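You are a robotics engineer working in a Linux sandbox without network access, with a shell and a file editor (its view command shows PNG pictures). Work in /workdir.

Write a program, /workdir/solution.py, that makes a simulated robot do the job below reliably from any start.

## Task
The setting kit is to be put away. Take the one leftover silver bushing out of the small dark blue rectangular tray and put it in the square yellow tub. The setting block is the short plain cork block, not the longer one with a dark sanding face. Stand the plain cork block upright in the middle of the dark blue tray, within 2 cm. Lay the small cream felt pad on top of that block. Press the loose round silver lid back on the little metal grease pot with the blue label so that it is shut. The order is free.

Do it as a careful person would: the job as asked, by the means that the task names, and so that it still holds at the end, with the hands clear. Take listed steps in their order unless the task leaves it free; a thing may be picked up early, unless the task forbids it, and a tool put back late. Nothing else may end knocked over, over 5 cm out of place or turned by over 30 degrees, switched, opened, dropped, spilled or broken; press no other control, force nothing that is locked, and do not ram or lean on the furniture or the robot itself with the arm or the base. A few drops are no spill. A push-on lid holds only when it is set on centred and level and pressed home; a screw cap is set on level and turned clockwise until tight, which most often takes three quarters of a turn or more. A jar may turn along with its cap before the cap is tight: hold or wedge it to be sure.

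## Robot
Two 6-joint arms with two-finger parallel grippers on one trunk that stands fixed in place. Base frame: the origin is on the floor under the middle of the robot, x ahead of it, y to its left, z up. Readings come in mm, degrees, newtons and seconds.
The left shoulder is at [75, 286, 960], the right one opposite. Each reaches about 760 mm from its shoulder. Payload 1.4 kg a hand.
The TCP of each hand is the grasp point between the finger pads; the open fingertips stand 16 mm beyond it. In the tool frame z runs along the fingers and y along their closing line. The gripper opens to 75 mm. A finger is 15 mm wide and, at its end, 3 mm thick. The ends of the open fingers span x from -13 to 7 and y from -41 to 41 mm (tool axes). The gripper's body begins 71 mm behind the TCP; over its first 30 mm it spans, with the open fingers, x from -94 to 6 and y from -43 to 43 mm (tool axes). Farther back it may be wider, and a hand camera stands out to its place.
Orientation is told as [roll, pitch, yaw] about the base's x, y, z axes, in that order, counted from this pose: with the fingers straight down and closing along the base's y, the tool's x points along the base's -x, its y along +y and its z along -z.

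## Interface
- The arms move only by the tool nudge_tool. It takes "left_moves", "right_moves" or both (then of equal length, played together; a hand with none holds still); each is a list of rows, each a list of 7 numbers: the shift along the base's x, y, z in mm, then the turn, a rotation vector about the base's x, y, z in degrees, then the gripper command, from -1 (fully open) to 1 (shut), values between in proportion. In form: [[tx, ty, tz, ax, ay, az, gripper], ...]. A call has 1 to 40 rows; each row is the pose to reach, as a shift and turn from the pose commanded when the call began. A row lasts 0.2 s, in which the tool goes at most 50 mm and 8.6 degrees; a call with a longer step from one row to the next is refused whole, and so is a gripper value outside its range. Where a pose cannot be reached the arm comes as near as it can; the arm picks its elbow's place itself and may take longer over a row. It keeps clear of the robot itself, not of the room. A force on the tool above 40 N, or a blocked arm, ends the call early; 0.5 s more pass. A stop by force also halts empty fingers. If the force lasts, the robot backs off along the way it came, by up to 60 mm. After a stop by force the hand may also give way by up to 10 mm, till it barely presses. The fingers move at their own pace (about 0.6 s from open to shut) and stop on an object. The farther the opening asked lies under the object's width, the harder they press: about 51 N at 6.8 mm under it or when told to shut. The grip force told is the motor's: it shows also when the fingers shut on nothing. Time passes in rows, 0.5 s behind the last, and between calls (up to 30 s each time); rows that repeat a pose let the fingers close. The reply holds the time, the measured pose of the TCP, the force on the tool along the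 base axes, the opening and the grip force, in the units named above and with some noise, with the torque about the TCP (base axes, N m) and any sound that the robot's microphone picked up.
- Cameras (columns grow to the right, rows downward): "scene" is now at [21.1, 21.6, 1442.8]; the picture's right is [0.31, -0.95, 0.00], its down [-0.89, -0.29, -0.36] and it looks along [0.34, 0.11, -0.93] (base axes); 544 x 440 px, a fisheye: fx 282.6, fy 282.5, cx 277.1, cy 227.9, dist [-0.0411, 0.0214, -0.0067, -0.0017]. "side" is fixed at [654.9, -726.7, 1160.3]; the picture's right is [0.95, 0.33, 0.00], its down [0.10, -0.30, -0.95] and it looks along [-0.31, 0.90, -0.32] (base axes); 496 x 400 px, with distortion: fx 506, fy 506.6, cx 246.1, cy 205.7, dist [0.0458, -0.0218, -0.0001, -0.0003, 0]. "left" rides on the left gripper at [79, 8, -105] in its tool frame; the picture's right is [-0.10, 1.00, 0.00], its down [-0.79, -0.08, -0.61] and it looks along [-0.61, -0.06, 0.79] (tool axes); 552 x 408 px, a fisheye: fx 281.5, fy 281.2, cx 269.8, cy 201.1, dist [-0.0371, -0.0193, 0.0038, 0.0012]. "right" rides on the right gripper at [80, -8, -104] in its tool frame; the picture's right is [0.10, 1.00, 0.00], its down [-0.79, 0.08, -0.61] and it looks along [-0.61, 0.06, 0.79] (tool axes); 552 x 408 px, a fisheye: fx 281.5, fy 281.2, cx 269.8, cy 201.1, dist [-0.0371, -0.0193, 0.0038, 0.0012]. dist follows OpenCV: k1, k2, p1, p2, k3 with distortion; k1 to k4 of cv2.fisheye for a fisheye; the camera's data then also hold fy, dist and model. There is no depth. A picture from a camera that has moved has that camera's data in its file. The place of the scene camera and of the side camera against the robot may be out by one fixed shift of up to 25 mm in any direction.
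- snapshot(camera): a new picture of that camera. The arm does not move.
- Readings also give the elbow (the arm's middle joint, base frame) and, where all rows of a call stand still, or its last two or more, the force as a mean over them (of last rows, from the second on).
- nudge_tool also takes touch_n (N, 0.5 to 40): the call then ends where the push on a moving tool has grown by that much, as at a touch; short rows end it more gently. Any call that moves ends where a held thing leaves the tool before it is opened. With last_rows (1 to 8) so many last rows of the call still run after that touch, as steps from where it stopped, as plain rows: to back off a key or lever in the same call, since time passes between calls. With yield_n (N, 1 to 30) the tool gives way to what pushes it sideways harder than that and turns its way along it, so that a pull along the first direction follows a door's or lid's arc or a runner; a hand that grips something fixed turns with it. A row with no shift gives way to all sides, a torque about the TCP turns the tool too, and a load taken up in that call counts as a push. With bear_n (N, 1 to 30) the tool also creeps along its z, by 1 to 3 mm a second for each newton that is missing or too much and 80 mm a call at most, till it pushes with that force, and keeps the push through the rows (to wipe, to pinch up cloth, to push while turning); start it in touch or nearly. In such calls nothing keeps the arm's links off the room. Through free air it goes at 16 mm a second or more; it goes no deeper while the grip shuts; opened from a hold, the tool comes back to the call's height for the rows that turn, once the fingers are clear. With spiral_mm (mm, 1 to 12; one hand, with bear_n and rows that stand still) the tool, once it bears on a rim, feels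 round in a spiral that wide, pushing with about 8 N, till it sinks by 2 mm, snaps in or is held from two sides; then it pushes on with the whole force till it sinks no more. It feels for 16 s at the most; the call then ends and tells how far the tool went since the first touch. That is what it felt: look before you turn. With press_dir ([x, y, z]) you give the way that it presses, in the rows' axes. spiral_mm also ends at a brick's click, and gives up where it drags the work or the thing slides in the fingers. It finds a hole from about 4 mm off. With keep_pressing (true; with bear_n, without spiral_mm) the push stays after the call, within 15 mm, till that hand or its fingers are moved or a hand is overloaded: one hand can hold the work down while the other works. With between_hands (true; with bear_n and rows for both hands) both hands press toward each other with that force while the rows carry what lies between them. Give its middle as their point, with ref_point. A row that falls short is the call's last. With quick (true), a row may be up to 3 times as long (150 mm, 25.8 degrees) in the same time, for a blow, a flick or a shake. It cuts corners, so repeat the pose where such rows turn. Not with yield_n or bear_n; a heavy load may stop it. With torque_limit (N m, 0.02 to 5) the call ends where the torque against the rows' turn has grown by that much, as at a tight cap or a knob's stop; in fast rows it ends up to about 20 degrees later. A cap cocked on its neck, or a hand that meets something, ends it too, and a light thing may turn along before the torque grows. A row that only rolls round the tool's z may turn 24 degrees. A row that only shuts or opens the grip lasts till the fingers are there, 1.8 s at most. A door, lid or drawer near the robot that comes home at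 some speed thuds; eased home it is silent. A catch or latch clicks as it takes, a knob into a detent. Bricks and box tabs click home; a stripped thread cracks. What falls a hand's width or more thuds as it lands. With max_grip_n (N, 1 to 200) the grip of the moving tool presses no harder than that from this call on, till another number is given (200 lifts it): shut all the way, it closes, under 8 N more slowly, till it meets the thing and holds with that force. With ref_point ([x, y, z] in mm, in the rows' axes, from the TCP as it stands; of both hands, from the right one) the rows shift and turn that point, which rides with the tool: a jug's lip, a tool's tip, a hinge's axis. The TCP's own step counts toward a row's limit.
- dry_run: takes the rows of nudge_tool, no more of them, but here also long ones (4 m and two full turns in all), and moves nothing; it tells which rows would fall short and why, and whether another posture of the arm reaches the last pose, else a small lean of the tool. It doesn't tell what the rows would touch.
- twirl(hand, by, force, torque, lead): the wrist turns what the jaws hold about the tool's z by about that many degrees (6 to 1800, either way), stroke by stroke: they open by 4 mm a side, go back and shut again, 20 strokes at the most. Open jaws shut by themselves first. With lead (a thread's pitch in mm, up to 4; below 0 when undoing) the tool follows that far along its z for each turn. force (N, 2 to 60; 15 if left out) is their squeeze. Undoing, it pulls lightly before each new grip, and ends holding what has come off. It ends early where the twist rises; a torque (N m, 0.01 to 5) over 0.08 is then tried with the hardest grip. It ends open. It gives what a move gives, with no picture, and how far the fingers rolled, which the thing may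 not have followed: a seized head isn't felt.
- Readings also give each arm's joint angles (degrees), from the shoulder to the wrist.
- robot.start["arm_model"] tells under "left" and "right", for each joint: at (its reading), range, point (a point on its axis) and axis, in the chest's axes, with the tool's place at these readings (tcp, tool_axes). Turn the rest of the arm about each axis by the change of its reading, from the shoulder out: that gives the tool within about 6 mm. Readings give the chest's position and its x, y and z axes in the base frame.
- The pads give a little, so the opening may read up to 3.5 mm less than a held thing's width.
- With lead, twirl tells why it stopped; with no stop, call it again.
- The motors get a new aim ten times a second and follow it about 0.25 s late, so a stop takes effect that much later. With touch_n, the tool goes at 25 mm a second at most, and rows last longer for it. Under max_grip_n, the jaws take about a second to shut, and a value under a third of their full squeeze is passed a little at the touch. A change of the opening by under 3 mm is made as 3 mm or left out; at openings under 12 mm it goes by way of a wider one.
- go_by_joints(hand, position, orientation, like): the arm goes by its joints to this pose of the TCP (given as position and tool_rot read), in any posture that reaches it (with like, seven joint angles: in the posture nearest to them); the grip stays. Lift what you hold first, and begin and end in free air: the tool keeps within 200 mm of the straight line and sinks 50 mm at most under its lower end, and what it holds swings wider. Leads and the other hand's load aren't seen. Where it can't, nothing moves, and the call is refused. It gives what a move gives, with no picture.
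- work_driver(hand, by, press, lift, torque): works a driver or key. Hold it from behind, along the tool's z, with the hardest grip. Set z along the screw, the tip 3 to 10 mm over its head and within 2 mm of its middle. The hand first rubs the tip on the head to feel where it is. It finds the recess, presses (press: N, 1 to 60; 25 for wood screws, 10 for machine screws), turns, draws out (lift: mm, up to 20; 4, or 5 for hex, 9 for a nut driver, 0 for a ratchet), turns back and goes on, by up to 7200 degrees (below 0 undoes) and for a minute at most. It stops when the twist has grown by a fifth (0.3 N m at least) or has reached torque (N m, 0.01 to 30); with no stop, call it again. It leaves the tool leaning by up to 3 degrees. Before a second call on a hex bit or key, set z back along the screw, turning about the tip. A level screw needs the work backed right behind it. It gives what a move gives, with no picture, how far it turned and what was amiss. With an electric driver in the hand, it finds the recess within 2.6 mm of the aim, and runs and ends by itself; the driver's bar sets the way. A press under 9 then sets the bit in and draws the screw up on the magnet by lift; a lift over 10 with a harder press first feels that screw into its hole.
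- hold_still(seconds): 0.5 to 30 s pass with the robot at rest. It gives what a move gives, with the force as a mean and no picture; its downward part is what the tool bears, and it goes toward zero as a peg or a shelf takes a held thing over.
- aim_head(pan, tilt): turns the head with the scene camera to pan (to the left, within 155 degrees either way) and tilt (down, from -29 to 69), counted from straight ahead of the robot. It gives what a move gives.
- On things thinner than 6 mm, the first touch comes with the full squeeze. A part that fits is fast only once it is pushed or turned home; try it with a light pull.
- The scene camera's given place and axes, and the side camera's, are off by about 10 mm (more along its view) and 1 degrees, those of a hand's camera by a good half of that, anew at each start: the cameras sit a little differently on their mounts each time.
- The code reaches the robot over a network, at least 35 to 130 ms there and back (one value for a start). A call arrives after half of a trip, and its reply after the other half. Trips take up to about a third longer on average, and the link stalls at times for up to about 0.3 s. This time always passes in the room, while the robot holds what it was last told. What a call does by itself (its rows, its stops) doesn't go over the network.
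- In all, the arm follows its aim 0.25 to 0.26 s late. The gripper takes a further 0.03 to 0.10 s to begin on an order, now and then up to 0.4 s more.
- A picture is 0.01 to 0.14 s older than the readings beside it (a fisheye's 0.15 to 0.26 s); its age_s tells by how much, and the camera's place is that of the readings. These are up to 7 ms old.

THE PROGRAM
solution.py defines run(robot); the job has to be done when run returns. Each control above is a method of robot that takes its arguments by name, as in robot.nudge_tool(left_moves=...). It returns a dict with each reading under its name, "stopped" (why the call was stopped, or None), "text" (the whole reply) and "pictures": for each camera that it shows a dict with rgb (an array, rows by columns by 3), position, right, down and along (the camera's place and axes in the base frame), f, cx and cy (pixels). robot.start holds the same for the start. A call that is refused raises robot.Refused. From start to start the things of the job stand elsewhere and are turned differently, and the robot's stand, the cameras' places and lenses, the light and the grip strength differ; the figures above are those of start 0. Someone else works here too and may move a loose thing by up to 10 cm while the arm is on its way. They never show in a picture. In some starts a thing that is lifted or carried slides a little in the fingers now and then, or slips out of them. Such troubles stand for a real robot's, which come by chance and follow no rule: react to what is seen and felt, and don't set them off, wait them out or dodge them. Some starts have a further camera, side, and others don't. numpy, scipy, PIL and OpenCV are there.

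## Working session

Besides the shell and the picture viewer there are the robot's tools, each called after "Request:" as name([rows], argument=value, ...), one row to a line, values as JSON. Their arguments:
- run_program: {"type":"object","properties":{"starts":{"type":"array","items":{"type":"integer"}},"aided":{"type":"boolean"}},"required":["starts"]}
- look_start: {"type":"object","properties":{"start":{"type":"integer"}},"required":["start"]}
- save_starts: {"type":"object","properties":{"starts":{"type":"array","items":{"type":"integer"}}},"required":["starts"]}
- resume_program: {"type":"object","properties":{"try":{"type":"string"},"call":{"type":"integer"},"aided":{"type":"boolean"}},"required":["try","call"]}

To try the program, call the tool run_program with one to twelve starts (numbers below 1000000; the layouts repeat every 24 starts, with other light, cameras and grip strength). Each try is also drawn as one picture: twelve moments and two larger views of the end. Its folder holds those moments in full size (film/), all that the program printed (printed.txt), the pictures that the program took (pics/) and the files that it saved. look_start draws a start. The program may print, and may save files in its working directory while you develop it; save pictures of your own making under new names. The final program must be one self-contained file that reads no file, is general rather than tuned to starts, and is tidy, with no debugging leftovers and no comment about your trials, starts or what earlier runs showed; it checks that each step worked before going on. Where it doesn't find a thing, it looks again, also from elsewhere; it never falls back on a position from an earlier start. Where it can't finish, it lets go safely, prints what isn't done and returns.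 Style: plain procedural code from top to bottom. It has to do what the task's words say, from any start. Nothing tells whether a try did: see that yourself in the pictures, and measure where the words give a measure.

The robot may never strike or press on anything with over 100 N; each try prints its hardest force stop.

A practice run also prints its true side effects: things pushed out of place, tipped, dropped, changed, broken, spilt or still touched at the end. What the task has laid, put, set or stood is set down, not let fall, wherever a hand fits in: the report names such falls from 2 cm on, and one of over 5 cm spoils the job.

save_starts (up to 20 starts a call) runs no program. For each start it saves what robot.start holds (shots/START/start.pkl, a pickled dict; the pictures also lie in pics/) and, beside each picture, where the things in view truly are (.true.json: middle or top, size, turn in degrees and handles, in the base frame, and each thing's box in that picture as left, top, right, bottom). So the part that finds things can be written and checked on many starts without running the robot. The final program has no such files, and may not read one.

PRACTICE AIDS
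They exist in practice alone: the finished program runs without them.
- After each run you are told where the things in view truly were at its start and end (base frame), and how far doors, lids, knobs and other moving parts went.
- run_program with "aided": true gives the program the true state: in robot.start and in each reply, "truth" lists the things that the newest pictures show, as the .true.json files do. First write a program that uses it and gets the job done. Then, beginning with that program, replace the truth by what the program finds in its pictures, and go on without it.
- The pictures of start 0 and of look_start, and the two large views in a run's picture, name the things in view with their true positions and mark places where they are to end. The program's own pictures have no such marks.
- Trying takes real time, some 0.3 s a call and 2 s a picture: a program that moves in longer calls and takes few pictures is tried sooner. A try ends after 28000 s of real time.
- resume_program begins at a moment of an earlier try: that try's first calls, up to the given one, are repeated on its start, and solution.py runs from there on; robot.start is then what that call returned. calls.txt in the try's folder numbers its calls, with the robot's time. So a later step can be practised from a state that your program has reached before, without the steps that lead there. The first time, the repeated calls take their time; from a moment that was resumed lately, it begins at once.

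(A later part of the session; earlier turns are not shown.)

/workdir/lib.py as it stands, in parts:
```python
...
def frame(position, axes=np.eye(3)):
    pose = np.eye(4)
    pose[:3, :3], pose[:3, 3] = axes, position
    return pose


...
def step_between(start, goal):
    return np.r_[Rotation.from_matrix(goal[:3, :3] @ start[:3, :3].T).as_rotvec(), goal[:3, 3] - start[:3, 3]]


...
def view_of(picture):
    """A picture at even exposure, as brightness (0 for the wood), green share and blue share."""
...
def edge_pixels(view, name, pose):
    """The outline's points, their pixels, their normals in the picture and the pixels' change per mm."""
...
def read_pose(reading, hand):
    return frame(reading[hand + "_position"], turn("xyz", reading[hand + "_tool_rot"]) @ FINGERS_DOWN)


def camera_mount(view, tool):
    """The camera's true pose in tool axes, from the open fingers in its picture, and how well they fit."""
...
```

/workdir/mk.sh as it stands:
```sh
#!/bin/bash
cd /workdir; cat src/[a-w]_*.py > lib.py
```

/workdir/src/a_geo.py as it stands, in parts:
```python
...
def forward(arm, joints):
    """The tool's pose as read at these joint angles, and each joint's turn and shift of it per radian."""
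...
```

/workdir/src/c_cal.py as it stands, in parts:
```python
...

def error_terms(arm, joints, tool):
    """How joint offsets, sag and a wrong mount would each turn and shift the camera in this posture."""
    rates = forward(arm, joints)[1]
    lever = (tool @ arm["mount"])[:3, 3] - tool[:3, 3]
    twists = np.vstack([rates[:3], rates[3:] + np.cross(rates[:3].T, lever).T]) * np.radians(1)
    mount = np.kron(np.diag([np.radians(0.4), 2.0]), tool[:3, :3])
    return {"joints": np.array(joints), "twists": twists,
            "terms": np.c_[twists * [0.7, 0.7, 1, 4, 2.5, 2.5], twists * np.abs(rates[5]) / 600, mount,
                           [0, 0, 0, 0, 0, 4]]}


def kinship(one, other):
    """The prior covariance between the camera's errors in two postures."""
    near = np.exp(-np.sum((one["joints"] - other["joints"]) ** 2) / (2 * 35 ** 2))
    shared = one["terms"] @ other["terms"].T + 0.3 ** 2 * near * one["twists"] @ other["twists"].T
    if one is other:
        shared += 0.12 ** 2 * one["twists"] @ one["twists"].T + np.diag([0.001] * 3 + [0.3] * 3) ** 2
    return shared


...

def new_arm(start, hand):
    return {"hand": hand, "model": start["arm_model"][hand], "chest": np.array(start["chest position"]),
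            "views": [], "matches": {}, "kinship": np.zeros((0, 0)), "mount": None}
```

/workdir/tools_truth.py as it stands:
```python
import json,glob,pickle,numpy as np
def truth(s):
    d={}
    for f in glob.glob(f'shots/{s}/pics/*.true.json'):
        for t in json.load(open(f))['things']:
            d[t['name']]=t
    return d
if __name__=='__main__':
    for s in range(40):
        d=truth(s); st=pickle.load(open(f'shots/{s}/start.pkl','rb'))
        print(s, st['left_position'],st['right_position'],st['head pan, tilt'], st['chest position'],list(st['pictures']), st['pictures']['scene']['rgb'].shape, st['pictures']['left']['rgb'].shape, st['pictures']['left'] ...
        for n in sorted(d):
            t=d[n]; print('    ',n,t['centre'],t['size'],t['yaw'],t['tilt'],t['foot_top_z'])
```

View /tmp/m.png

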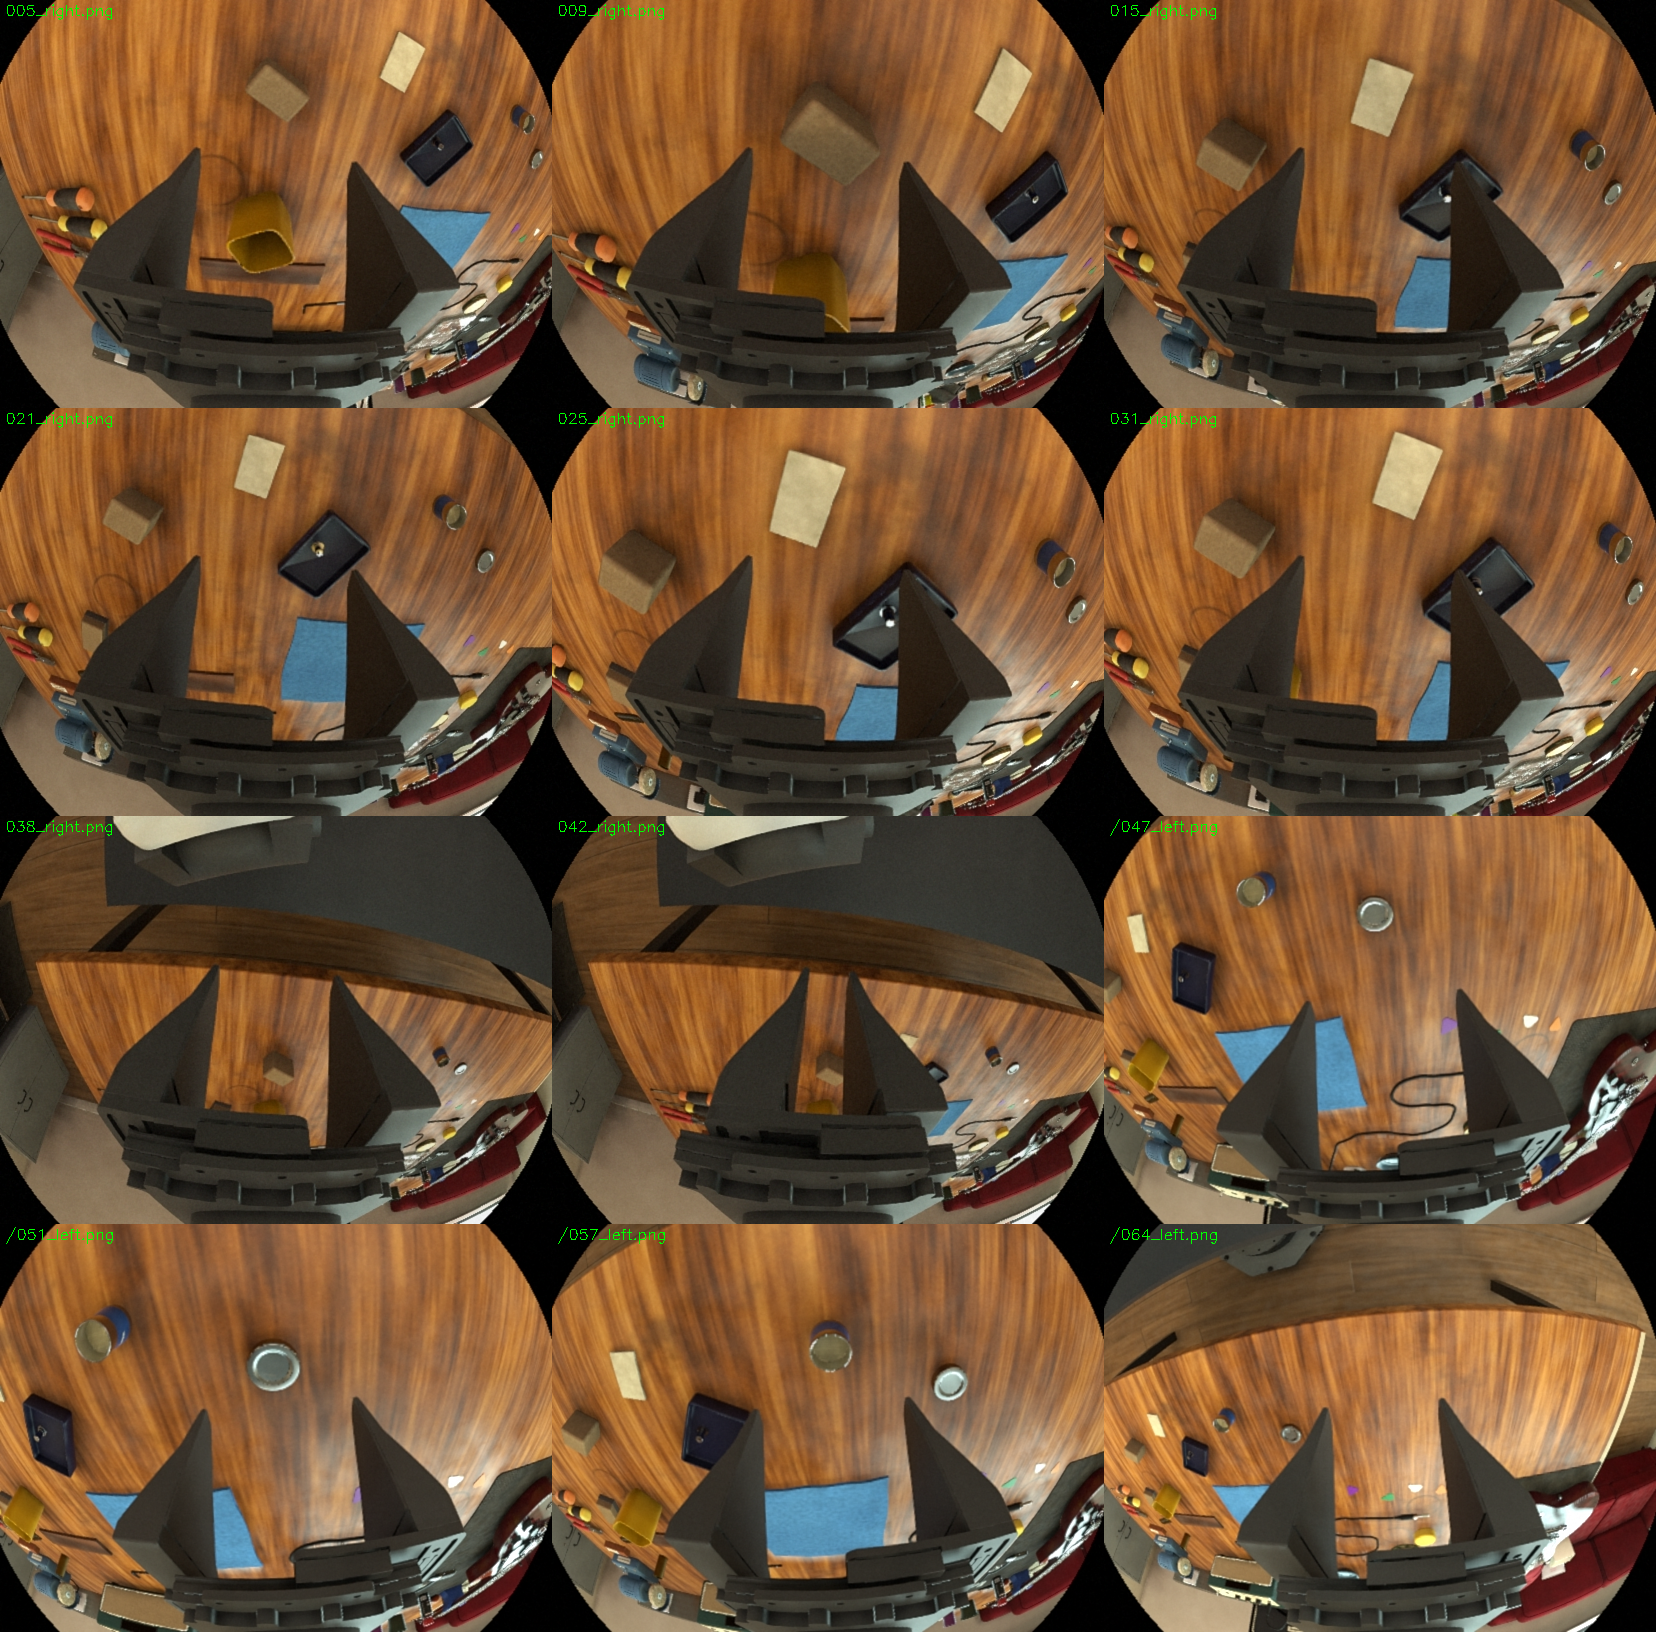

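```bash
cd /workdir; export OMP_NUM_THREADS=1; ./mk.sh; ls -la /tmp/cal*.pkl; python3 t_cal.py 2 12 15
```

```text
-rw-r--r-- 1 agent agent 196110347 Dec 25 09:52 /tmp/cal12.pkl
-rw-r--r-- 1 agent agent 196459264 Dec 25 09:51 /tmp/cal15.pkl
-rw-r--r-- 1 agent agent 196435290 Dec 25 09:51 /tmp/cal2.pkl
2 right [-0.16  0.29  0.13 -2.91  2.94 11.9 ] [0.13 0.08 0.12 0.25 0.35 0.47] [1.   0.99 0.99 0.97 0.99 0.99 0.99 0.97 1.  ] 0.03750769297281901
  time 0.21606987494009514
  first-vs-final [-0.6  -0.68  0.18  3.95 -0.12  0.29] [-0.6  -0.01 -0.33  2.07  1.38 -5.43] [-0.08 -0.1  -0.61  1.6   1.13 -0.02] [-0.05 -0.14  0.    2.18  0.56 -1.36] [ 0.01 -0.03  0.17  0.06 -0.52 -0.19]
  pred rms [0.14 0.18 0.21 0.77 0.84 0.97] [0.35 0.48 0.47 1.4  2.42 2.16]
   tray 20 [-13.39   1.    -0.78   0.97   0.63] [1.84 1.56 1.05 0.05 0.09] 0.8374007940292358
   tub 11 [-12.01  -2.08   7.71   0.78   0.68] [1.19 1.67 7.17 0.13 0.07] 0.5445188879966736
   block 10 [-15.42  -1.86   0.92   0.89   0.46] [0.39 0.99 3.69 0.05 0.15] 0.7771080732345581
   pad 14 [-13.79  -3.19  -3.18   0.51   0.47] [0.34 1.76 0.32 0.04 0.1 ] 0.4661083221435547
   bushing 16 [-14.06  -1.28   0.05   0.92   0.33] [0.45 0.34 0.27 0.16 0.12] 0.314980149269104
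2 left [-0.01 -0.13  0.01 -0.26  3.34 -4.95] [0.19 0.13 0.08 0.24 0.37 0.27] [0.97 0.96 0.97 0.95 0.92 0.97 0.95 0.97 0.98] 0.033442947599622935
  time 0.21738606029086643
  first-vs-final [-0.18 -0.22 -0.6  -1.62  4.46  0.51] [ 0.04  0.16 -0.22 -2.17  4.04 -5.51] [ 0.08 -0.27 -0.12 -0.86  4.35 -1.39] [-0.01  0.08 -0.05 -1.43  1.26 -0.31] [ 0.04  0.06 -0.05 -0.15  0.47  0.08]
  pred rms [0.19 0.12 0.19 0.75 1.07 0.68] [0.71 0.43 0.32 2.23 2.53 1.65]
   tray 11 [-17.37  -6.85  -0.88   0.87   0.58] [0.73 0.79 0.26 0.03 0.16] 0.7983434200286865
   tub 3 [-16.85  -9.63  -1.42   0.62   0.53] [0.04 0.28 0.93 0.06 0.05] 0.5384452939033508
   pot 19 [-15.93  -4.46   0.18   0.89   0.41] [0.33 0.97 0.83 0.06 0.09] 0.7485605478286743
   lid 18 [-16.08  -3.05  -0.01   1.     0.42] [0.41 0.96 0.34 0.01 0.18] 0.9667298197746277
   bushing 3 [-4.43 -8.31 -0.01  0.57  0.34] [3.45 1.43 0.08 0.09 0.04] 0.4826265871524811
12 right [ 0.11  0.06 -0.08 -1.42 -6.13 10.03] [0.21 0.12 0.07 0.16 0.26 0.33] [0.94 0.94 0.98 0.97 0.99 0.98 0.97 1.   0.99] 0.026438554128011067
  time 0.23259058705082647
  first-vs-final [ 0.17 -0.36 -3.44  4.01  1.43 -1.42] [ 0.07 -0.32 -2.37  4.55  2.29 -4.53] [ 0.34 -0.33 -0.14  4.26 -0.62 -0.41] [ 0.06  0.17 -0.02  0.66 -0.46 -1.79] [-0.04  0.03  0.03  0.32 -0.16 -0.12]
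  pred rms [0.15 0.12 0.13 0.45 1.   1.42] [0.36 0.32 0.29 1.06 2.4  4.7 ]
   tray 5 [-11.63   9.07   0.3    0.96   0.4 ] [1.03 1.08 0.46 0.01 0.02] 0.9447603821754456
   tub 9 [-10.7    6.49   0.6    0.68   0.63] [1.66 2.08 7.55 0.09 0.15] 0.518502414226532
   block 15 [-12.72   4.66  -0.61   0.69   0.46] [0.54 1.53 1.1  0.19 0.08] 0.35917890071868896
   pad 25 [-10.73   5.59  -1.62   0.52   0.59] [1.34 1.83 2.34 0.11 0.17] 0.453125
   pot 4 [-12.28   6.84  -0.94   0.95   0.52] [1.06 0.24 0.51 0.03 0.06] 0.8971637487411499
   bushing 3 [-12.37   4.28  -0.03   0.87   0.26] [0.14 0.18 0.11 0.07 0.03] 0.7947337031364441
12 left [-0.23 -0.02  0.15 -1.91  5.03  2.95] [0.16 0.18 0.18 0.56 0.36 1.16] [0.96 0.99 0.99 0.92 0.96 0.97 0.99 0.98 0.97] 0.027721855375501845
  time 0.1885272396935357
  first-vs-final [ 0.83  0.54  2.94 -3.07  5.12  5.21] [ 0.52  1.05  2.17 -4.4   3.52  2.  ] [ 0.23  0.23  1.18 -2.55  2.23 -1.33] [ 0.15  0.27 -0.02 -1.33  1.3   0.32] [-0.12 -0.05 -0.13  0.11 -0.61 -0.01]
  pred rms [0.16 0.15 0.17 0.92 0.99 0.84] [0.46 0.37 0.4  2.54 1.95 2.92]
   tray 21 [12.92  3.51 -0.28  0.84  0.51] [1.4  2.78 2.39 0.06 0.07] 0.7408578395843506
   block 2 [16.39  8.02 -0.93  0.86  0.42] [0.19 0.55 0.25 0.   0.  ] 0.8511210083961487
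   pad 9 [16.05  6.74 -2.41  0.88  0.71] [1.09 0.48 1.67 0.03 0.12] 0.8000301718711853
   pot 15 [14.95  4.82 -0.04  0.92  0.55] [0.65 0.48 0.94 0.05 0.06] 0.8040816187858582
   lid 12 [13.36  4.92 -0.24  0.97  0.64] [0.52 0.66 0.16 0.11 0.09] 0.6134962439537048
   bushing 15 [12.78  5.39  0.03  0.9   0.43] [2.7  8.61 0.23 0.04 0.06] 0.8177908658981323
15 right [  0.1   -0.14  -0.23 -10.01 -10.22  11.96] [0.11 0.16 0.13 0.22 0.34 0.33] [0.99 0.98 0.99 0.97 0.99 1.   0.98 1.   0.99] 0.029768493440416124
  time 0.21911159268131963
  first-vs-final [-0.07 -0.28 -0.86  1.51  1.4   3.22] [-0.08  0.02 -0.44  0.74  2.33 -1.92] [ 0.22  0.01 -0.27 -0.41  0.89 -0.73] [ 0.15 -0.07  0.28  0.09 -1.15  0.82] [-0.02 -0.06 -0.22  0.59 -0.76  0.2 ]
  pred rms [0.13 0.09 0.28 0.82 1.13 0.37] [0.29 0.33 0.91 2.39 2.67 1.06]
   tray 17 [13.08  8.5   0.66  0.99  0.52] [1.36 1.2  0.79 0.1  0.05] 0.7110123634338379
   tub 6 [18.13  9.88 -4.72  0.7   0.54] [2.15 1.62 6.25 0.05 0.06] 0.6326848864555359
   block 12 [17.73  7.87 -3.58  0.84  0.42] [3.18 2.59 4.84 0.25 0.1 ] 0.24407851696014404
   pad 23 [15.94  9.05 -4.46  0.53  0.39] [3.47 1.84 2.48 0.19 0.14] 0.30818742513656616
   lid 6 [11.    6.89 -0.05  0.91  0.32] [0.46 0.16 0.05 0.1  0.14] 0.7766337394714355
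   bushing 22 [13.64  6.26  0.1   0.97  0.23] [0.24 0.25 0.13 0.09 0.04] 0.7138141393661499
15 left [-0.29  0.24  0.3   5.1  -5.33 -3.7 ] [0.2  0.19 0.09 0.14 0.31 0.79] [0.93 0.95 0.99 0.98 0.98 0.99 0.97 0.99 0.98] 0.0286405086517334
  time 0.26224672352826156
  first-vs-final [-0.29 -0.33 -1.55  4.64  1.29  1.91] [-0.09  0.19 -2.82  2.71  0.83 -4.51] [ 0.08  0.02 -0.64  4.43  0.68 -1.95] [ 0.    0.08 -0.18  3.8  -0.04 -2.3 ] [ 0.   -0.02 -0.14  1.19 -0.93  0.29]
  pred rms [0.22 0.15 0.17 0.74 0.87 0.88] [0.61 0.53 0.36 2.45 1.76 2.1 ]
   tray 11 [-14.26  11.86  -2.39   0.41   0.53] [2.33 2.91 1.72 0.12 0.14] 0.23523461818695068
   pot 16 [-16.59  -8.98   0.22   0.52   0.74] [3.93 1.58 0.62 0.1  0.1 ] 0.34935444593429565
   lid 20 [ 7.63 -2.72 -0.    0.34  0.56] [3.03 7.62 0.04 0.08 0.1 ] 0.30820727348327637
   bushing 4 [-1.83 -0.14 -0.08  0.46  0.41] [4.91 4.45 0.14 0.09 0.07] 0.42678359150886536
```

```bash
cd /workdir; cat fing.py; cat fitm.py | head -80
```

```text
import pickle,numpy as np,cv2
from geo import *
from kin import D
from scipy.optimize import least_squares
from scipy.ndimage import map_coordinates
np.set_printoptions(precision=2,suppress=True,linewidth=200)
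ZK=np.array([15,8,0,-8,-16,-26,-36.])
ZS=np.arange(14,-35,-2.)
def model(P,w):
    xb,t,xf,g=P[:28].reshape(4,-1)
    f=lambda a:np.interp(-ZS,-ZK,a)
    curves=[]
    for s in(-1,1):
        curves.append((np.c_[f(xb),s*(w/2+f(t)),ZS],s))
        curves.append((np.c_[f(xf),s*(w/2+f(g)),ZS],-s))
        curves.append((np.array([[P[28],s*(w/2+y),16] for y in(.4,.8,1.2,1.6)]),0))
    return curves
def camx(c0,x):
    c=dict(c0);c['R']=Rot.from_rotvec(np.radians(x[3:])).as_matrix()@c0['R'];c['t']=c0['t']+x[:3];return c
def pts(P,v,x):
    c=camx(v['c'],x);U=[];N=[]
    for k,(X,s) in enumerate(model(P,v['w'])):
        if v['w']<50 and k%3==1: continue
        u=project(c,X);t=np.gradient(u,axis=0);n=np.c_[t[:,1],-t[:,0]];n/=np.linalg.norm(n,axis=1)[:,None]
        n*=np.sign(n[:,0]*s)[:,None] if s else -np.sign(n[:,1:])
        U.append(u);N.append(n)
    return np.vstack(U),np.vstack(N)
def samp(im,u): return map_coordinates(im,[u[...,1],u[...,0]],order=1)
def edges(v,U,N,R):
    s=np.arange(-R-1,R+1.01,.25);pr=samp(v['g'],U[:,None]+N[:,None]*s[:,None]);d=pr[:,8:]-pr[:,:-8];k=d[:,1:-1].argmax(1)+1;i=np.arange(len(k))
    o=(d[i,k+1]-d[i,k-1])/2/np.maximum(2*d[i,k]-d[i,k+1]-d[i,k-1],1e-6)
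    return U+N*(s[4:-4][k]+np.clip(o,-1,1)*.25)[:,None],np.clip(d[i,k]/.25,0,1)
def view(p,pos,rot,w,key):
    A=Rot.from_euler('xyz',rot,degrees=True).as_matrix()@D;c=cam_of(p);c['R']=A.T@c['R'];c['t']=A.T@(c['t']-pos)
    g=cv2.GaussianBlur(p['rgb'][...,0].astype(np.float32),(0,0),.7);g/=np.median(g[20:120,150:400])
    return dict(c=c,g=g,w=w,key=key)
if __name__=='__main__':
    V=[]
    for run in (2,12,15):
        L=pickle.load(open(f'runs/004_start{run}/log.pkl','rb'));n=0
        for t,r,_ in L:
            if 'left_position' in r: last=r
            h=t.split()[0]
            if h in('left','right'):
                n+=1
                if 'grip' in t or n%9==0: V.append(view(r['pictures'][h],last[h+'_position'],last[h+'_tool_rot'],last[h+'_gripper_width'],(run,h)))
    for s in range(30,80):
        st=pickle.load(open(f'shots/{s}/start.pkl','rb'))
        for h in('left','right'): V.append(view(st['pictures'][h],st[h+'_position'],st[h+'_tool_rot'],st[h+'_gripper_width'],(s,h)))
    keys=sorted(set(v['key'] for v in V));X={}
    P=np.r_[[6]*7,[2,4,6,9,14,20,26],-4.5-.9*(16-ZK),[0,0,0,0,.5,1,1.5],5.]
    P0=P.copy()
    g=np.stack(np.meshgrid(*[np.arange(-14,14.1,1.5)]*3),-1).reshape(-1,3)
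    for k in keys:
        v=[v for v in V if v['key']==k and v['w']>70][0];U,N=pts(P,v,np.zeros(6))
        Xm=np.vstack([c[0] for c in model(P,v['w'])]);u=project(v['c'],Xm[None]-g[:,None])
        sc=np.clip(samp(v['g'],u+2.5*N)-samp(v['g'],u-2.5*N),-.3,.3).sum(1)
        X[k]=np.r_[g[sc.argmax()],0,0,0]
    for it,R in enumerate((6,5,4,3,3,2,2,2)):
        ob=[]
        for v in V:
            U,N=pts(P,v,X[v['key']]);E,w=edges(v,U,N,R);ob.append((E,N,w))
        res=lambda P,v,x,o:((pts(P,v,x)[0]-o[0])*o[1]).sum(1)*o[2]
        nP=len(P);H=np.zeros((nP+6*len(keys),)*2);G=np.zeros(len(H));al=[]
        for v,o in zip(V,ob):
            x=X[v['key']];r=res(P,v,x,o);j=nP+6*keys.index(v['key'])
            J=np.array([(res(P+.01*e,v,x,o)-r)/.01 for e in np.eye(nP)]+[(res(P,v,x+.01*e,o)-r)/.01 for e in np.eye(6)]).T
            w=1/(1+(r/(R/4))**2)/.5**2/4;idx=np.r_[:nP,j:j+6]
            H[np.ix_(idx,idx)]+=J.T@(J*w[:,None]);G[idx]-=J.T@(w*r);al+=list(np.abs(r[o[2]>.9]))
        pr=np.r_[np.full(nP,1/3**2),np.tile([1/25]*3+[4]*3,len(keys))];cur=np.r_[P-P0,np.concatenate([X[k] for k in keys])]
        d=np.linalg.solve(H+np.diag(pr),G-pr*cur);P=P+d[:nP]
        for i,k in enumerate(keys): X[k]=X[k]+d[nP+6*i:nP+6*i+6]
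        print(R,np.median(al))
    print(P[:28].reshape(4,-1),P[28]);A=np.array([X[k] for k in keys]);print(A.mean(0),A.std(0),np.abs(A).max(0))
    for k in keys[:6]: print(k,X[k])
    print(V[0]['c']['t'],V[0]['c']['R'].T)
    pickle.dump((P,X),open('fing.pkl','wb'))
import pickle,numpy as np
from geo import *
from kin import fk,IDX,D
from ba import posed
from scipy.optimize import least_squares
np.set_printoptions(precision=2,suppress=True,linewidth=200)
for run in (2,12,15):
  V,links,M,C=pickle.load(open(f'runs/004_start{run}/ba.pkl','rb'))
  for h in('right','left'):
    W=[v for v in V if v['hand']==h][:28];m=M[h]
    pre=[]
    for v in W:
        p,A,J=fk(m,v['q'],True);c=v['c0']
        qc=None
        # gravity torque proxies
        lev=-J[2]/400
        f=np.array(v['read'][h+'_ft_force']);mo=np.array(v['read'][h+'_moment'])
        tau=J[:3].T@f/1000+J[3:].T@mo/200
        pre.append((p,A,lev,A.T@(c['t']-p),A.T@c['R'],posed(v),tau))
    def model(x,v,pr,mode):
        p,A,lev,tc,Rc,_,tau=pr
        dq=x[:6].copy()
        if mode>=1: dq[1:3]+=x[15:17]*(lev[1:3]-np.mean([k[2][1:3] for k in pre],0))
        if mode>=2: dq+=x[17:23]*tau
        q=v['q'].copy();q[IDX]+=dq
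        p2,A2=fk(m,q)
        G=Rot.from_euler('z',x[12],degrees=True).as_matrix()
        return G@(p2+A2@(tc+x[6:9]))+[x[13],x[14],0],G@A2@Rot.from_rotvec(np.radians(x[9:12])).as_matrix()@Rc,p2-p
    for mode in(0,1,2):
        def res(x):
            r=[]
            for v,pr in zip(W,pre):
                t,R,_=model(x,v,pr,mode)
                r.append(np.r_[np.degrees(Rot.from_matrix(pr[5]['R']@R.T).as_rotvec())*5,pr[5]['t']-t])
            return np.r_[np.ravel(r),x[:6]/3,x[6:9]/5,x[9:12]/.7,x[12]/5,x[13:15]/50,x[15:17]/3,x[17:]/1]
        o=least_squares(res,np.zeros(23));x=o.x
        r=o.fun[:6*len(W)].reshape(-1,6)/[5,5,5,1,1,1]
        print(run,h,mode,'rms',r.std(0),'dq',x[:6],'mount',x[6:12],'g',x[12:15],'flex',x[15:17],x[17:] if mode==2 else '')
    print('   tcp err',np.mean([model(x,v,pr,2)[2] for v,pr in zip(W,pre)],0),np.std([model(x,v,pr,2)[2] for v,pr in zip(W,pre)],0))
```

```bash
cd /workdir; export OMP_NUM_THREADS=1; cat > t_gauge.py <<'E'
import pickle,numpy as np
from lib import *
from t_cal import tpose,truth
np.set_printoptions(precision=2,suppress=True,linewidth=200)
TC=pickle.load(open('truecams.pkl','rb'))
R=[]
for (s,c),(cam,names) in TC.items():
    if c not in('left','right') or len(names)<4: continue
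    st=pickle.load(open(f'shots/{s}/start.pkl','rb'));v=view_of(st['pictures'][c]);tool=read_pose(st,c)
    m,sup=camera_mount(v,tool)
    tp=frame(cam['t'],cam['R'])@np.linalg.inv(m)
    R.append(np.r_[s,c=='left',step_between(tool,tp)*[57.3,57.3,57.3,1,1,1],sup])
R=np.array(R);print(len(R));print(R[:30]);print(R[:,2:].mean(0),R[:,2:].std(0));print(np.corrcoef(R[:,2:8].T))
for run in (2,12,15):
    C=pickle.load(open(f'/tmp/cal{run}.pkl','rb'))
    for h,arm in C.items():
        e=np.array([step_between(v['as read']@np.linalg.inv(arm['mount']),v['pose']@np.linalg.inv(arm['mount']))*[57.3,57.3,57.3,1,1,1] for v in arm['views']])
        print(run,h,e.mean(0),e.std(0), sum(v['terms'].T@v['pull'] for v in arm['views']))
E
python3 t_gauge.py
```

```text
160
[[  0.     1.     0.64  -0.51  -0.9    2.31   1.72  -0.34   1.  ]
 [  0.     0.    -1.46  -2.29   0.12 -12.23   6.44   6.81   0.97]
 [  1.     1.     0.71   0.83   1.62   2.93  -2.01   8.32   1.  ]
 [  1.     0.    -1.59   3.22  -0.53   2.65  -4.91   9.41   0.99]
 [  2.     1.    -1.74   2.49   0.21  -0.26  -2.57   2.9    0.98]
 [  2.     0.    -1.97   3.71   0.5    1.4   -4.47   8.14   1.  ]
 [  3.     1.    -0.63   0.77   0.24  -4.26  -5.78  10.21   1.  ]
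 [  3.     0.    -0.48  -2.65   1.66  -1.45   4.25   6.97   0.97]
 [  4.     1.    -1.62   2.35  -0.49   5.66  -4.44   4.51   0.99]
 [  4.     0.     0.99  -3.99  -0.43   0.53   8.22   6.62   0.99]
 [  5.     1.     0.89  -0.5   -0.26   0.94  -0.48   5.38   0.96]
 [  5.     0.     0.02  -1.14   2.38   0.37  -0.92   7.64   0.99]
 [  6.     1.     1.75  -0.53  -1.63  -3.25  -3.86  11.15   0.97]
 [  6.     0.     0.63  -3.86  -0.38 -17.57  12.69   3.88   0.92]
 [  7.     1.    -1.33  -0.68   1.25   0.93  -1.37   3.78   1.  ]
 [  7.     0.    -1.43  -0.23  -2.96  -2.01   0.93   3.7    0.98]
 [  8.     1.    -2.75  -2.87  -0.18  -2.54 -11.48   5.23   0.99]
 [  8.     0.    -2.23  -2.2   -0.93   1.     6.36   7.33   0.97]
 [  9.     1.     1.63  -2.78   0.74   3.03  -1.11   1.44   0.93]
 [  9.     0.     1.49   1.32  -4.09  -4.09   7.78  11.01   0.98]
 [ 10.     1.    -0.69  -1.34  -2.27   2.17  -6.1    3.56   0.99]
 [ 10.     0.    -0.27  -0.68  -3.69   2.56  -0.09   3.28   0.97]
 [ 11.     1.     0.28  -1.26  -2.32   0.6    0.56   3.58   0.95]
 [ 11.     0.    -0.16   2.5   -0.56  -2.73  -2.83   5.82   1.  ]
 [ 12.     1.    -0.15  -4.11   1.83  -0.54  -6.39   4.71   0.98]
 [ 12.     0.    -2.46   3.44  -3.85  -2.26  -5.26   7.06   0.97]
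 [ 13.     1.    -2.13  -3.01  -1.08  -3.09   0.21  -1.92   0.98]
 [ 13.     0.    -0.9   -0.45  -1.21  -0.55  12.88  22.58   0.98]
 [ 14.     1.     4.09   0.62   0.9    1.65   5.2    4.02   0.93]
 [ 14.     0.    -2.03  -1.49   0.94   0.31   0.44   6.71   1.  ]]
[-0.31 -0.13 -0.39 -0.51  0.14  6.18  0.98] [1.66 2.17 1.77 3.44 4.43 3.87 0.02]
[[ 1.   -0.15  0.05  0.05  0.45 -0.01]
 [-0.15  1.   -0.08  0.21 -0.21  0.12]
 [ 0.05 -0.08  1.    0.23 -0.07  0.02]
 [ 0.05  0.21  0.23  1.   -0.12 -0.05]
 [ 0.45 -0.21 -0.07 -0.12  1.    0.21]
 [-0.01  0.12  0.02 -0.05  0.21  1.  ]]
2 right [ -2.23   3.3    0.33 -14.63  -7.66   3.8 ] [0.89 0.57 0.16 1.91 3.68 1.53] [ 0.05 -0.11 -0.58  1.18  0.35 -0.14  0.    0.22 -0.1  -0.23 -0.43 -0.01  0.45 -0.15 -0.18 -0.11  0.38 -0.96 -0.22]
2 left [  0.27   3.38  -0.36 -16.3    5.46   1.68] [1.1  0.24 0.19 1.35 3.78 1.23] [-0.05 -0.59  0.22  0.94 -0.52 -0.11  0.   -0.09  0.24  0.03  0.01 -0.01  0.29 -1.45 -0.09  0.47  0.25 -0.7  -0.52]
12 right [ -0.71   3.83  -3.3  -15.28  -2.4    0.74] [1.14 0.5  0.14 1.92 4.67 1.63] [-0.05  0.48 -0.54  1.05 -0.03  1.33  0.    0.19 -0.12  0.02  0.12  0.01  0.34  0.06 -0.   -0.12  0.53 -1.15 -0.26]
12 left [ 0.55 -3.95  2.76 13.53 -0.02  7.21] [0.49 0.37 0.16 1.09 1.95 1.43] [ 0.01 -0.29 -0.24 -0.63  1.    0.99  0.   -0.31  0.23  0.    0.34 -0.    0.07 -0.34 -0.25 -0.21  0.16 -0.94  0.6 ]
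15 right [ 3.22 -2.81 -1.   11.38 12.26  6.95] [0.24 0.49 0.25 1.6  1.66 1.39] [-0.02 -0.27 -0.36 -0.8  -0.56  0.56  0.    0.08 -0.08 -0.13  0.03 -0.    0.09 -0.64 -0.08 -0.    0.45 -1.02  0.25]
15 left [  0.63   6.61  -1.09 -25.74   5.5    4.64] [1.94 0.55 0.16 2.99 7.34 2.25] [ 0.11  0.46 -1.33  1.97 -0.83 -0.37  0.    0.15 -0.7  -0.41 -0.12 -0.    0.87 -0.04 -0.17  0.63  0.53 -0.12 -0.68]
```

```bash
cd /workdir; export OMP_NUM_THREADS=1; python3 - <<'E'
import re
s=open('src/c_cal.py').read()
old=s[s.index('def error_terms'):s.index('def kinship')]
new='''def error_terms(arm, joints, tool):
    """How joint offsets, sag, a wrong mount and a shift of the arm would turn and move the camera in this posture."""
    rates = forward(arm, joints)[1] * np.radians(1)
    lever = (tool @ arm["mount"])[:3, 3] - tool[:3, 3]
    twists = np.vstack([rates[:3], rates[3:] + np.cross(rates[:3].T, lever).T])
    offsets = (twists - arm["drift at home"]) * [0.7, 0.7, 1, 4, 2.5, 2.5]
    mount = np.kron(np.diag([np.radians(0.4), 2.0]), tool[:3, :3])
    return {"joints": np.array(joints), "twists": twists,
            "terms": np.c_[offsets, twists * np.abs(rates[5]) / 10, mount, 4 * np.eye(6)[:, 3:]]}


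'''
s=s.replace(old,new)
old=s[s.index('def new_arm'):]
new='''def new_arm(start, hand):
    arm = {"hand": hand, "model": start["arm_model"][hand], "chest": np.array(start["chest position"]),
           "views": [], "matches": {}, "kinship": np.zeros((0, 0)), "mount": None}
    arm["drift at home"] = forward(arm, start[hand + "_joint angles"])[1] * np.radians(1) * np.c_[[0, 0, 0, 1, 1, 1]]
    return arm


'''
s=s.replace(old,new)
open('src/c_cal.py','w').write(s)
E
./mk.sh; python3 t_cal.py 2 12 15 | grep -v first-vs; python3 t_gauge.py | tail -6
python3 - <<'E'
import pickle
L=pickle.load(open('/workdir/runs/004_start2/log.pkl','rb'))
for t,r,c in L[5:7]: print(t,r['text'][:1500]); print(list(r))
E
```

```text
2 right [-0.16  0.29  0.13 -2.91  2.94 11.9 ] [0.13 0.08 0.12 0.25 0.35 0.47] [1.   0.99 0.99 0.97 0.99 0.99 0.99 0.97 1.  ] 0.04041822751363119
  time 0.2189976727520978
  pred rms [0.14 0.17 0.18 0.77 0.82 1.32] [0.35 0.47 0.42 1.43 2.26 4.6 ]
   tray 18 [ 4.63  6.85 -0.53  0.94  0.65] [2.22 1.96 1.35 0.06 0.12] 0.8020300269126892
   tub 15 [5.22 3.41 7.69 0.76 0.63] [1.81 1.91 8.64 0.11 0.09] 0.5395155549049377
   block 8 [1.83 3.97 0.1  0.87 0.6 ] [0.13 0.59 4.42 0.04 0.15] 0.8211377859115601
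   pad 14 [ 2.47  3.62 -1.15  0.61  0.79] [1.06 1.43 1.68 0.09 0.16] 0.46926093101501465
   bushing 15 [3.03 4.29 0.01 0.91 0.33] [0.47 0.37 0.27 0.06 0.07] 0.8127106428146362
2 left [-0.01 -0.13  0.01 -0.26  3.34 -4.95] [0.19 0.13 0.08 0.24 0.37 0.27] [0.97 0.96 0.97 0.95 0.92 0.97 0.95 0.97 0.98] 0.03759349717034234
  time 0.2298494886468958
  pred rms [0.22 0.11 0.19 0.73 1.05 0.7 ] [0.86 0.27 0.4  1.8  2.01 1.73]
   tray 11 [-2.02 -4.79 -1.08  0.86  0.55] [0.92 0.94 0.88 0.03 0.05] 0.8008466958999634
   tub 3 [-0.03 -6.87 -0.06  0.65  0.53] [0.28 0.18 3.12 0.05 0.05] 0.5511214733123779
   pot 18 [ 1.48 -1.12  0.22  0.9   0.42] [0.45 1.08 0.76 0.06 0.09] 0.7552475333213806
   lid 18 [ 1.05  0.29 -0.01  1.    0.44] [0.38 1.03 0.33 0.   0.2 ] 0.9824478030204773
   bushing 2 [-2.82 -0.02 -0.17  0.92  0.46] [0.08 0.2  0.04 0.02 0.06] 0.9050358533859253
12 right [ 0.11  0.06 -0.08 -1.42 -6.13 10.03] [0.21 0.12 0.07 0.16 0.26 0.33] [0.94 0.94 0.98 0.97 0.99 0.98 0.97 1.   0.99] 0.030094173219468858
  time 0.2363040535538285
  pred rms [0.16 0.12 0.19 0.64 0.91 1.47] [0.37 0.42 0.52 1.76 2.25 5.04]
   tray 5 [ 2.79 13.43  0.31  0.97  0.41] [1.   1.05 0.48 0.01 0.03] 0.94922935962677
   tub 12 [ 3.65 10.28  0.39  0.73  0.62] [ 1.23  1.93 10.09  0.11  0.14] 0.5175914168357849
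   block 14 [ 1.42  8.3  -0.53  0.67  0.52] [0.54 1.34 1.58 0.17 0.08] 0.35651811957359314
   pad 19 [ 3.07  9.19 -0.44  0.55  0.78] [1.   1.06 1.93 0.11 0.19] 0.4534986913204193
   pot 4 [ 1.98 11.31 -0.99  0.95  0.51] [1.02 0.23 0.49 0.03 0.06] 0.8975375890731812
   bushing 3 [ 2.04  8.78 -0.03  0.87  0.26] [0.14 0.17 0.09 0.07 0.03] 0.7945442199707031
12 left [-0.23 -0.02  0.15 -1.91  5.03  2.95] [0.16 0.18 0.18 0.56 0.36 1.16] [0.96 0.99 0.99 0.92 0.96 0.97 0.99 0.98 0.97] 0.03089851803249783
  time 0.20205231066103335
  pred rms [0.17 0.14 0.18 0.84 1.06 0.61] [0.51 0.3  0.48 1.88 1.98 1.4 ]
   tray 21 [ 6.15  8.88 -0.18  0.93  0.58] [1.88 0.98 1.3  0.06 0.08] 0.7430461645126343
   pad 7 [ 7.1   8.52 -0.9   0.85  0.62] [0.71 0.87 1.51 0.03 0.05] 0.7862723469734192
   pot 17 [2.51 8.68 0.09 0.87 0.51] [0.43 0.45 0.92 0.06 0.07] 0.7663958668708801
   lid 16 [ 0.97  9.31 -0.13  1.    0.68] [0.98 0.77 0.2  0.15 0.17] 0.564134955406189
   bushing 12 [ 4.02 10.95  0.17  0.96  0.43] [1.71 2.37 0.25 0.02 0.06] 0.9117000102996826
15 right [  0.1   -0.14  -0.23 -10.01 -10.22  11.96] [0.11 0.16 0.13 0.22 0.34 0.33] [0.99 0.98 0.99 0.97 0.99 1.   0.98 1.   0.99] 0.033527904086642794
  time 0.23286741751211662
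  pred rms [0.12 0.1  0.28 0.71 1.15 0.44] [0.25 0.38 0.86 1.87 2.7  1.28]
   tray 22 [ 3.11 -1.73  0.28  0.97  0.57] [1.71 1.43 0.92 0.09 0.13] 0.6749974489212036
   tub 4 [ 7.38 -0.98 -6.87  0.76  0.53] [0.84 0.29 1.71 0.02 0.03] 0.7358628511428833
   block 11 [ 6.9  -2.89 -8.58  0.8   0.4 ] [0.81 0.76 3.71 0.06 0.1 ] 0.706298828125
   pad 21 [ 7.09 -1.28 -2.46  0.52  0.43] [2.7  2.09 2.41 0.18 0.24] 0.35703474283218384
   lid 5 [-0.34 -3.48 -0.03  0.81  0.33] [0.14 0.16 0.06 0.1  0.14] 0.777090311050415
   bushing 21 [ 1.96 -4.12  0.04  0.97  0.23] [0.25 0.25 0.15 0.09 0.04] 0.7140836715698242
15 left [-0.29  0.24  0.3   5.1  -5.33 -3.7 ] [0.2  0.19 0.09 0.14 0.31 0.79] [0.93 0.95 0.99 0.98 0.98 0.99 0.97 0.99 0.98] 0.0318096743689643
  time 0.2661866435298213
  pred rms [0.18 0.18 0.16 0.97 1.01 0.93] [0.47 0.54 0.31 3.73 2.82 2.26]
   tray 11 [ 0.18 -2.92 -0.63  0.98  0.51] [1.05 1.47 0.89 0.01 0.1 ] 0.9568579196929932
   pad 3 [ 1.3  -7.96 -1.92  0.82  0.62] [0.17 0.13 0.15 0.02 0.01] 0.7868305444717407
   pot 18 [ 5.16 -3.6   0.4   0.91  0.41] [0.49 0.52 0.94 0.04 0.06] 0.8468626141548157
   lid 25 [ 4.05 -1.41  0.02  1.    0.61] [0.44 0.78 0.12 0.02 0.19] 0.9177221059799194
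   bushing 5 [-1.95 -2.26 -0.    0.96  0.4 ] [0.53 0.5  0.2  0.03 0.05] 0.9358682632446289
2 right [-2.25  3.32  0.34  2.87 -1.91  3.57] [0.9  0.58 0.16 1.94 3.75 1.52] [ 0.08  0.04 -0.53  1.21  0.36 -0.13  0.    0.01 -0.31 -0.18 -0.46 -0.01  0.43 -0.19 -0.18 -0.15  0.4  -1.29 -0.   -0.    0.7 ]
2 left [ 0.24  3.37 -0.44  1.12  8.88  1.57] [1.1  0.24 0.19 1.33 3.85 1.21] [-0.05 -0.71  0.13  0.99 -0.54 -0.14  0.   -0.12  0.2  -0.02  0.05 -0.01  0.29 -1.49 -0.08  0.43  0.26 -1.    0.    0.    0.08]
12 right [-0.68  3.8  -3.29 -0.87  2.09  0.56] [1.14 0.5  0.13 1.93 4.72 1.55] [-0.04  0.38 -0.53  1.08 -0.05  1.32  0.    0.11 -0.21  0.03  0.12  0.01  0.39  0.06 -0.01 -0.24  0.55 -1.33 -0.   -0.    0.21]
12 left [ 0.53 -3.99  2.99  0.7   3.93  7.41] [0.49 0.38 0.18 1.25 2.18 1.46] [-0.03 -0.08 -0.29 -0.63  1.01  1.08  0.   -0.39  0.09  0.03  0.32 -0.   -0.13 -0.25 -0.21 -0.21  0.03 -0.83  0.   -0.    0.35]
15 right [ 3.24 -2.81 -1.04 -0.33  1.82  6.96] [0.25 0.49 0.25 1.54 1.69 1.38] [-0.03 -0.27 -0.31 -0.8  -0.56  0.57  0.    0.04 -0.13 -0.15  0.03 -0.    0.13 -0.63 -0.08 -0.    0.44 -1.05  0.   -0.    0.21]
15 left [ 0.61  6.6  -1.11  3.33 11.3   4.11] [1.94 0.54 0.16 3.08 7.49 2.21] [ 0.07  0.5  -1.35  2.05 -0.85 -0.39  0.   -0.12 -0.99 -0.4  -0.14 -0.    0.84 -0.08 -0.18  0.47  0.55 -0.85 -0.    0.    0.87]
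right taken
['stopped', 'text', 'taken', 'truth', 'pictures']
move time: 7.2
left_position: [281.0, 400.3, 1000.3]
left_tool_rot: [0.3, 0.2, 0.0]
left_ft_force: [2.5, -0.4, 1.6]
left_moment: [0.04, 0.05, 0.02]
left_gripper_width: 75.1
left_grip_force: 0.0
left_joint angles: [-20.5, 2.6, 0.0, 97.3, 80.2, 90.4, -20.5]
left_elbow: [90.1, 311.0, 1223.9]
right_position: [488.7, -129.6, 881.0]
right_tool_rot: [0.4, -7.8, 0.7]
right_ft_force: [2.4, 0.0, 1.0]
right_moment: [0.04, 0.06, 0.02]
right_gripper_width: 75.1
right_grip_force: 0.1
right_joint angles: [20.7, 48.9, 0.0, 56.7, 66.9, 92.3, 19.8]
right_elbow: [264.8, -223.0, 1133.1]
right joints allow a turn about the tool's z of: [100.0, -140.0]
chest position: [-0.0, 0.1, 959.8]
chest axes: [[1.0, 0.0, 0.0], [0.0, 1.0, 0.0], [0.0, 0.0, 1.0]]
head pan, tilt: [0.1, 58.0]
['stopped', 'text', 'time', 'left_position', 'left_tool_rot', 'left_ft_force', 'left_moment', 'left_gripper_width', 'left_grip_force', 'left_joint angles', 'left_elbow', 'right_position', 'right_tool_rot', 'right_ft_force', 'right_moment', 'right_gripper_width', 'right_grip_force', 'right_joint angles', 'right_elbow', "right joints allow a turn about the tool's z of", 'chest position', 'chest axes', 'head pan, tilt', 'truth', 'pictures']
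```

```bash
cd /workdir; export OMP_NUM_THREADS=1; cat > t_crop.py <<'E'
import pickle,sys,numpy as np,cv2
from lib import *
from t_cal import tpose,truth
def rgbs(run,h):
    L=pickle.load(open(f'runs/004_start{run}/log.pkl','rb'))
    return [r['pictures'][h]['rgb'] for t,r,_ in L if t==h]
def crop(rgb,u,draw,size=260,margin=1.5):
    c=(u.max(0)+u.min(0))/2;w=(u.max(0)-u.min(0)).max()*margin;s=size/w
    M=np.array([[s,0,size/2-s*c[0]],[0,s,size/2-s*c[1]]])
    im=cv2.warpAffine(rgb[...,::-1].copy(),M,(size,size),flags=cv2.INTER_CUBIC)
    im=np.uint8(np.clip(im*(150/max(np.percentile(im,90),20)),0,255)) if np.percentile(im,90)<110 else im
    if draw:
        for p in u*s+M[:,2]: cv2.circle(im,tuple(np.int32(np.round(p*4))),3,(0,255,0),-1,cv2.LINE_AA,2)
    return im
if __name__=='__main__':
  rows=[]
  for n in sys.argv[1:]:
    c=[]
    for run in(2,12,15):
        C=pickle.load(open(f'/tmp/cal{run}.pkl','rb'))
        for h,arm in C.items():
            R=rgbs(run,h);b=[]
            for v,rgb in zip(arm['views'],R):
                if n in v.get('fits',{}) and v['fits'][n]['shown']>.95:
                    u=edge_pixels(v,n,v['fits'][n]['pose'])[1];b.append((np.ptp(u,axis=0).max(),u,rgb))
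            b.sort(key=lambda x:-x[0]);c+=b[:1]+b[3:4]
    c.sort(key=lambda x:-x[0]);c=c[:6]
    while len(c)<6:c.append(c[-1])
    rows+=[np.hstack([crop(r,u,d) for _,u,r in c]) for d in(0,1)]
  cv2.imwrite('/tmp/m.png',np.vstack(rows))
E
python3 t_crop.py pad tub block; cp /tmp/m.png /tmp/m1.png; python3 t_crop.py lid pot bushing
```

```text
(no output)
```

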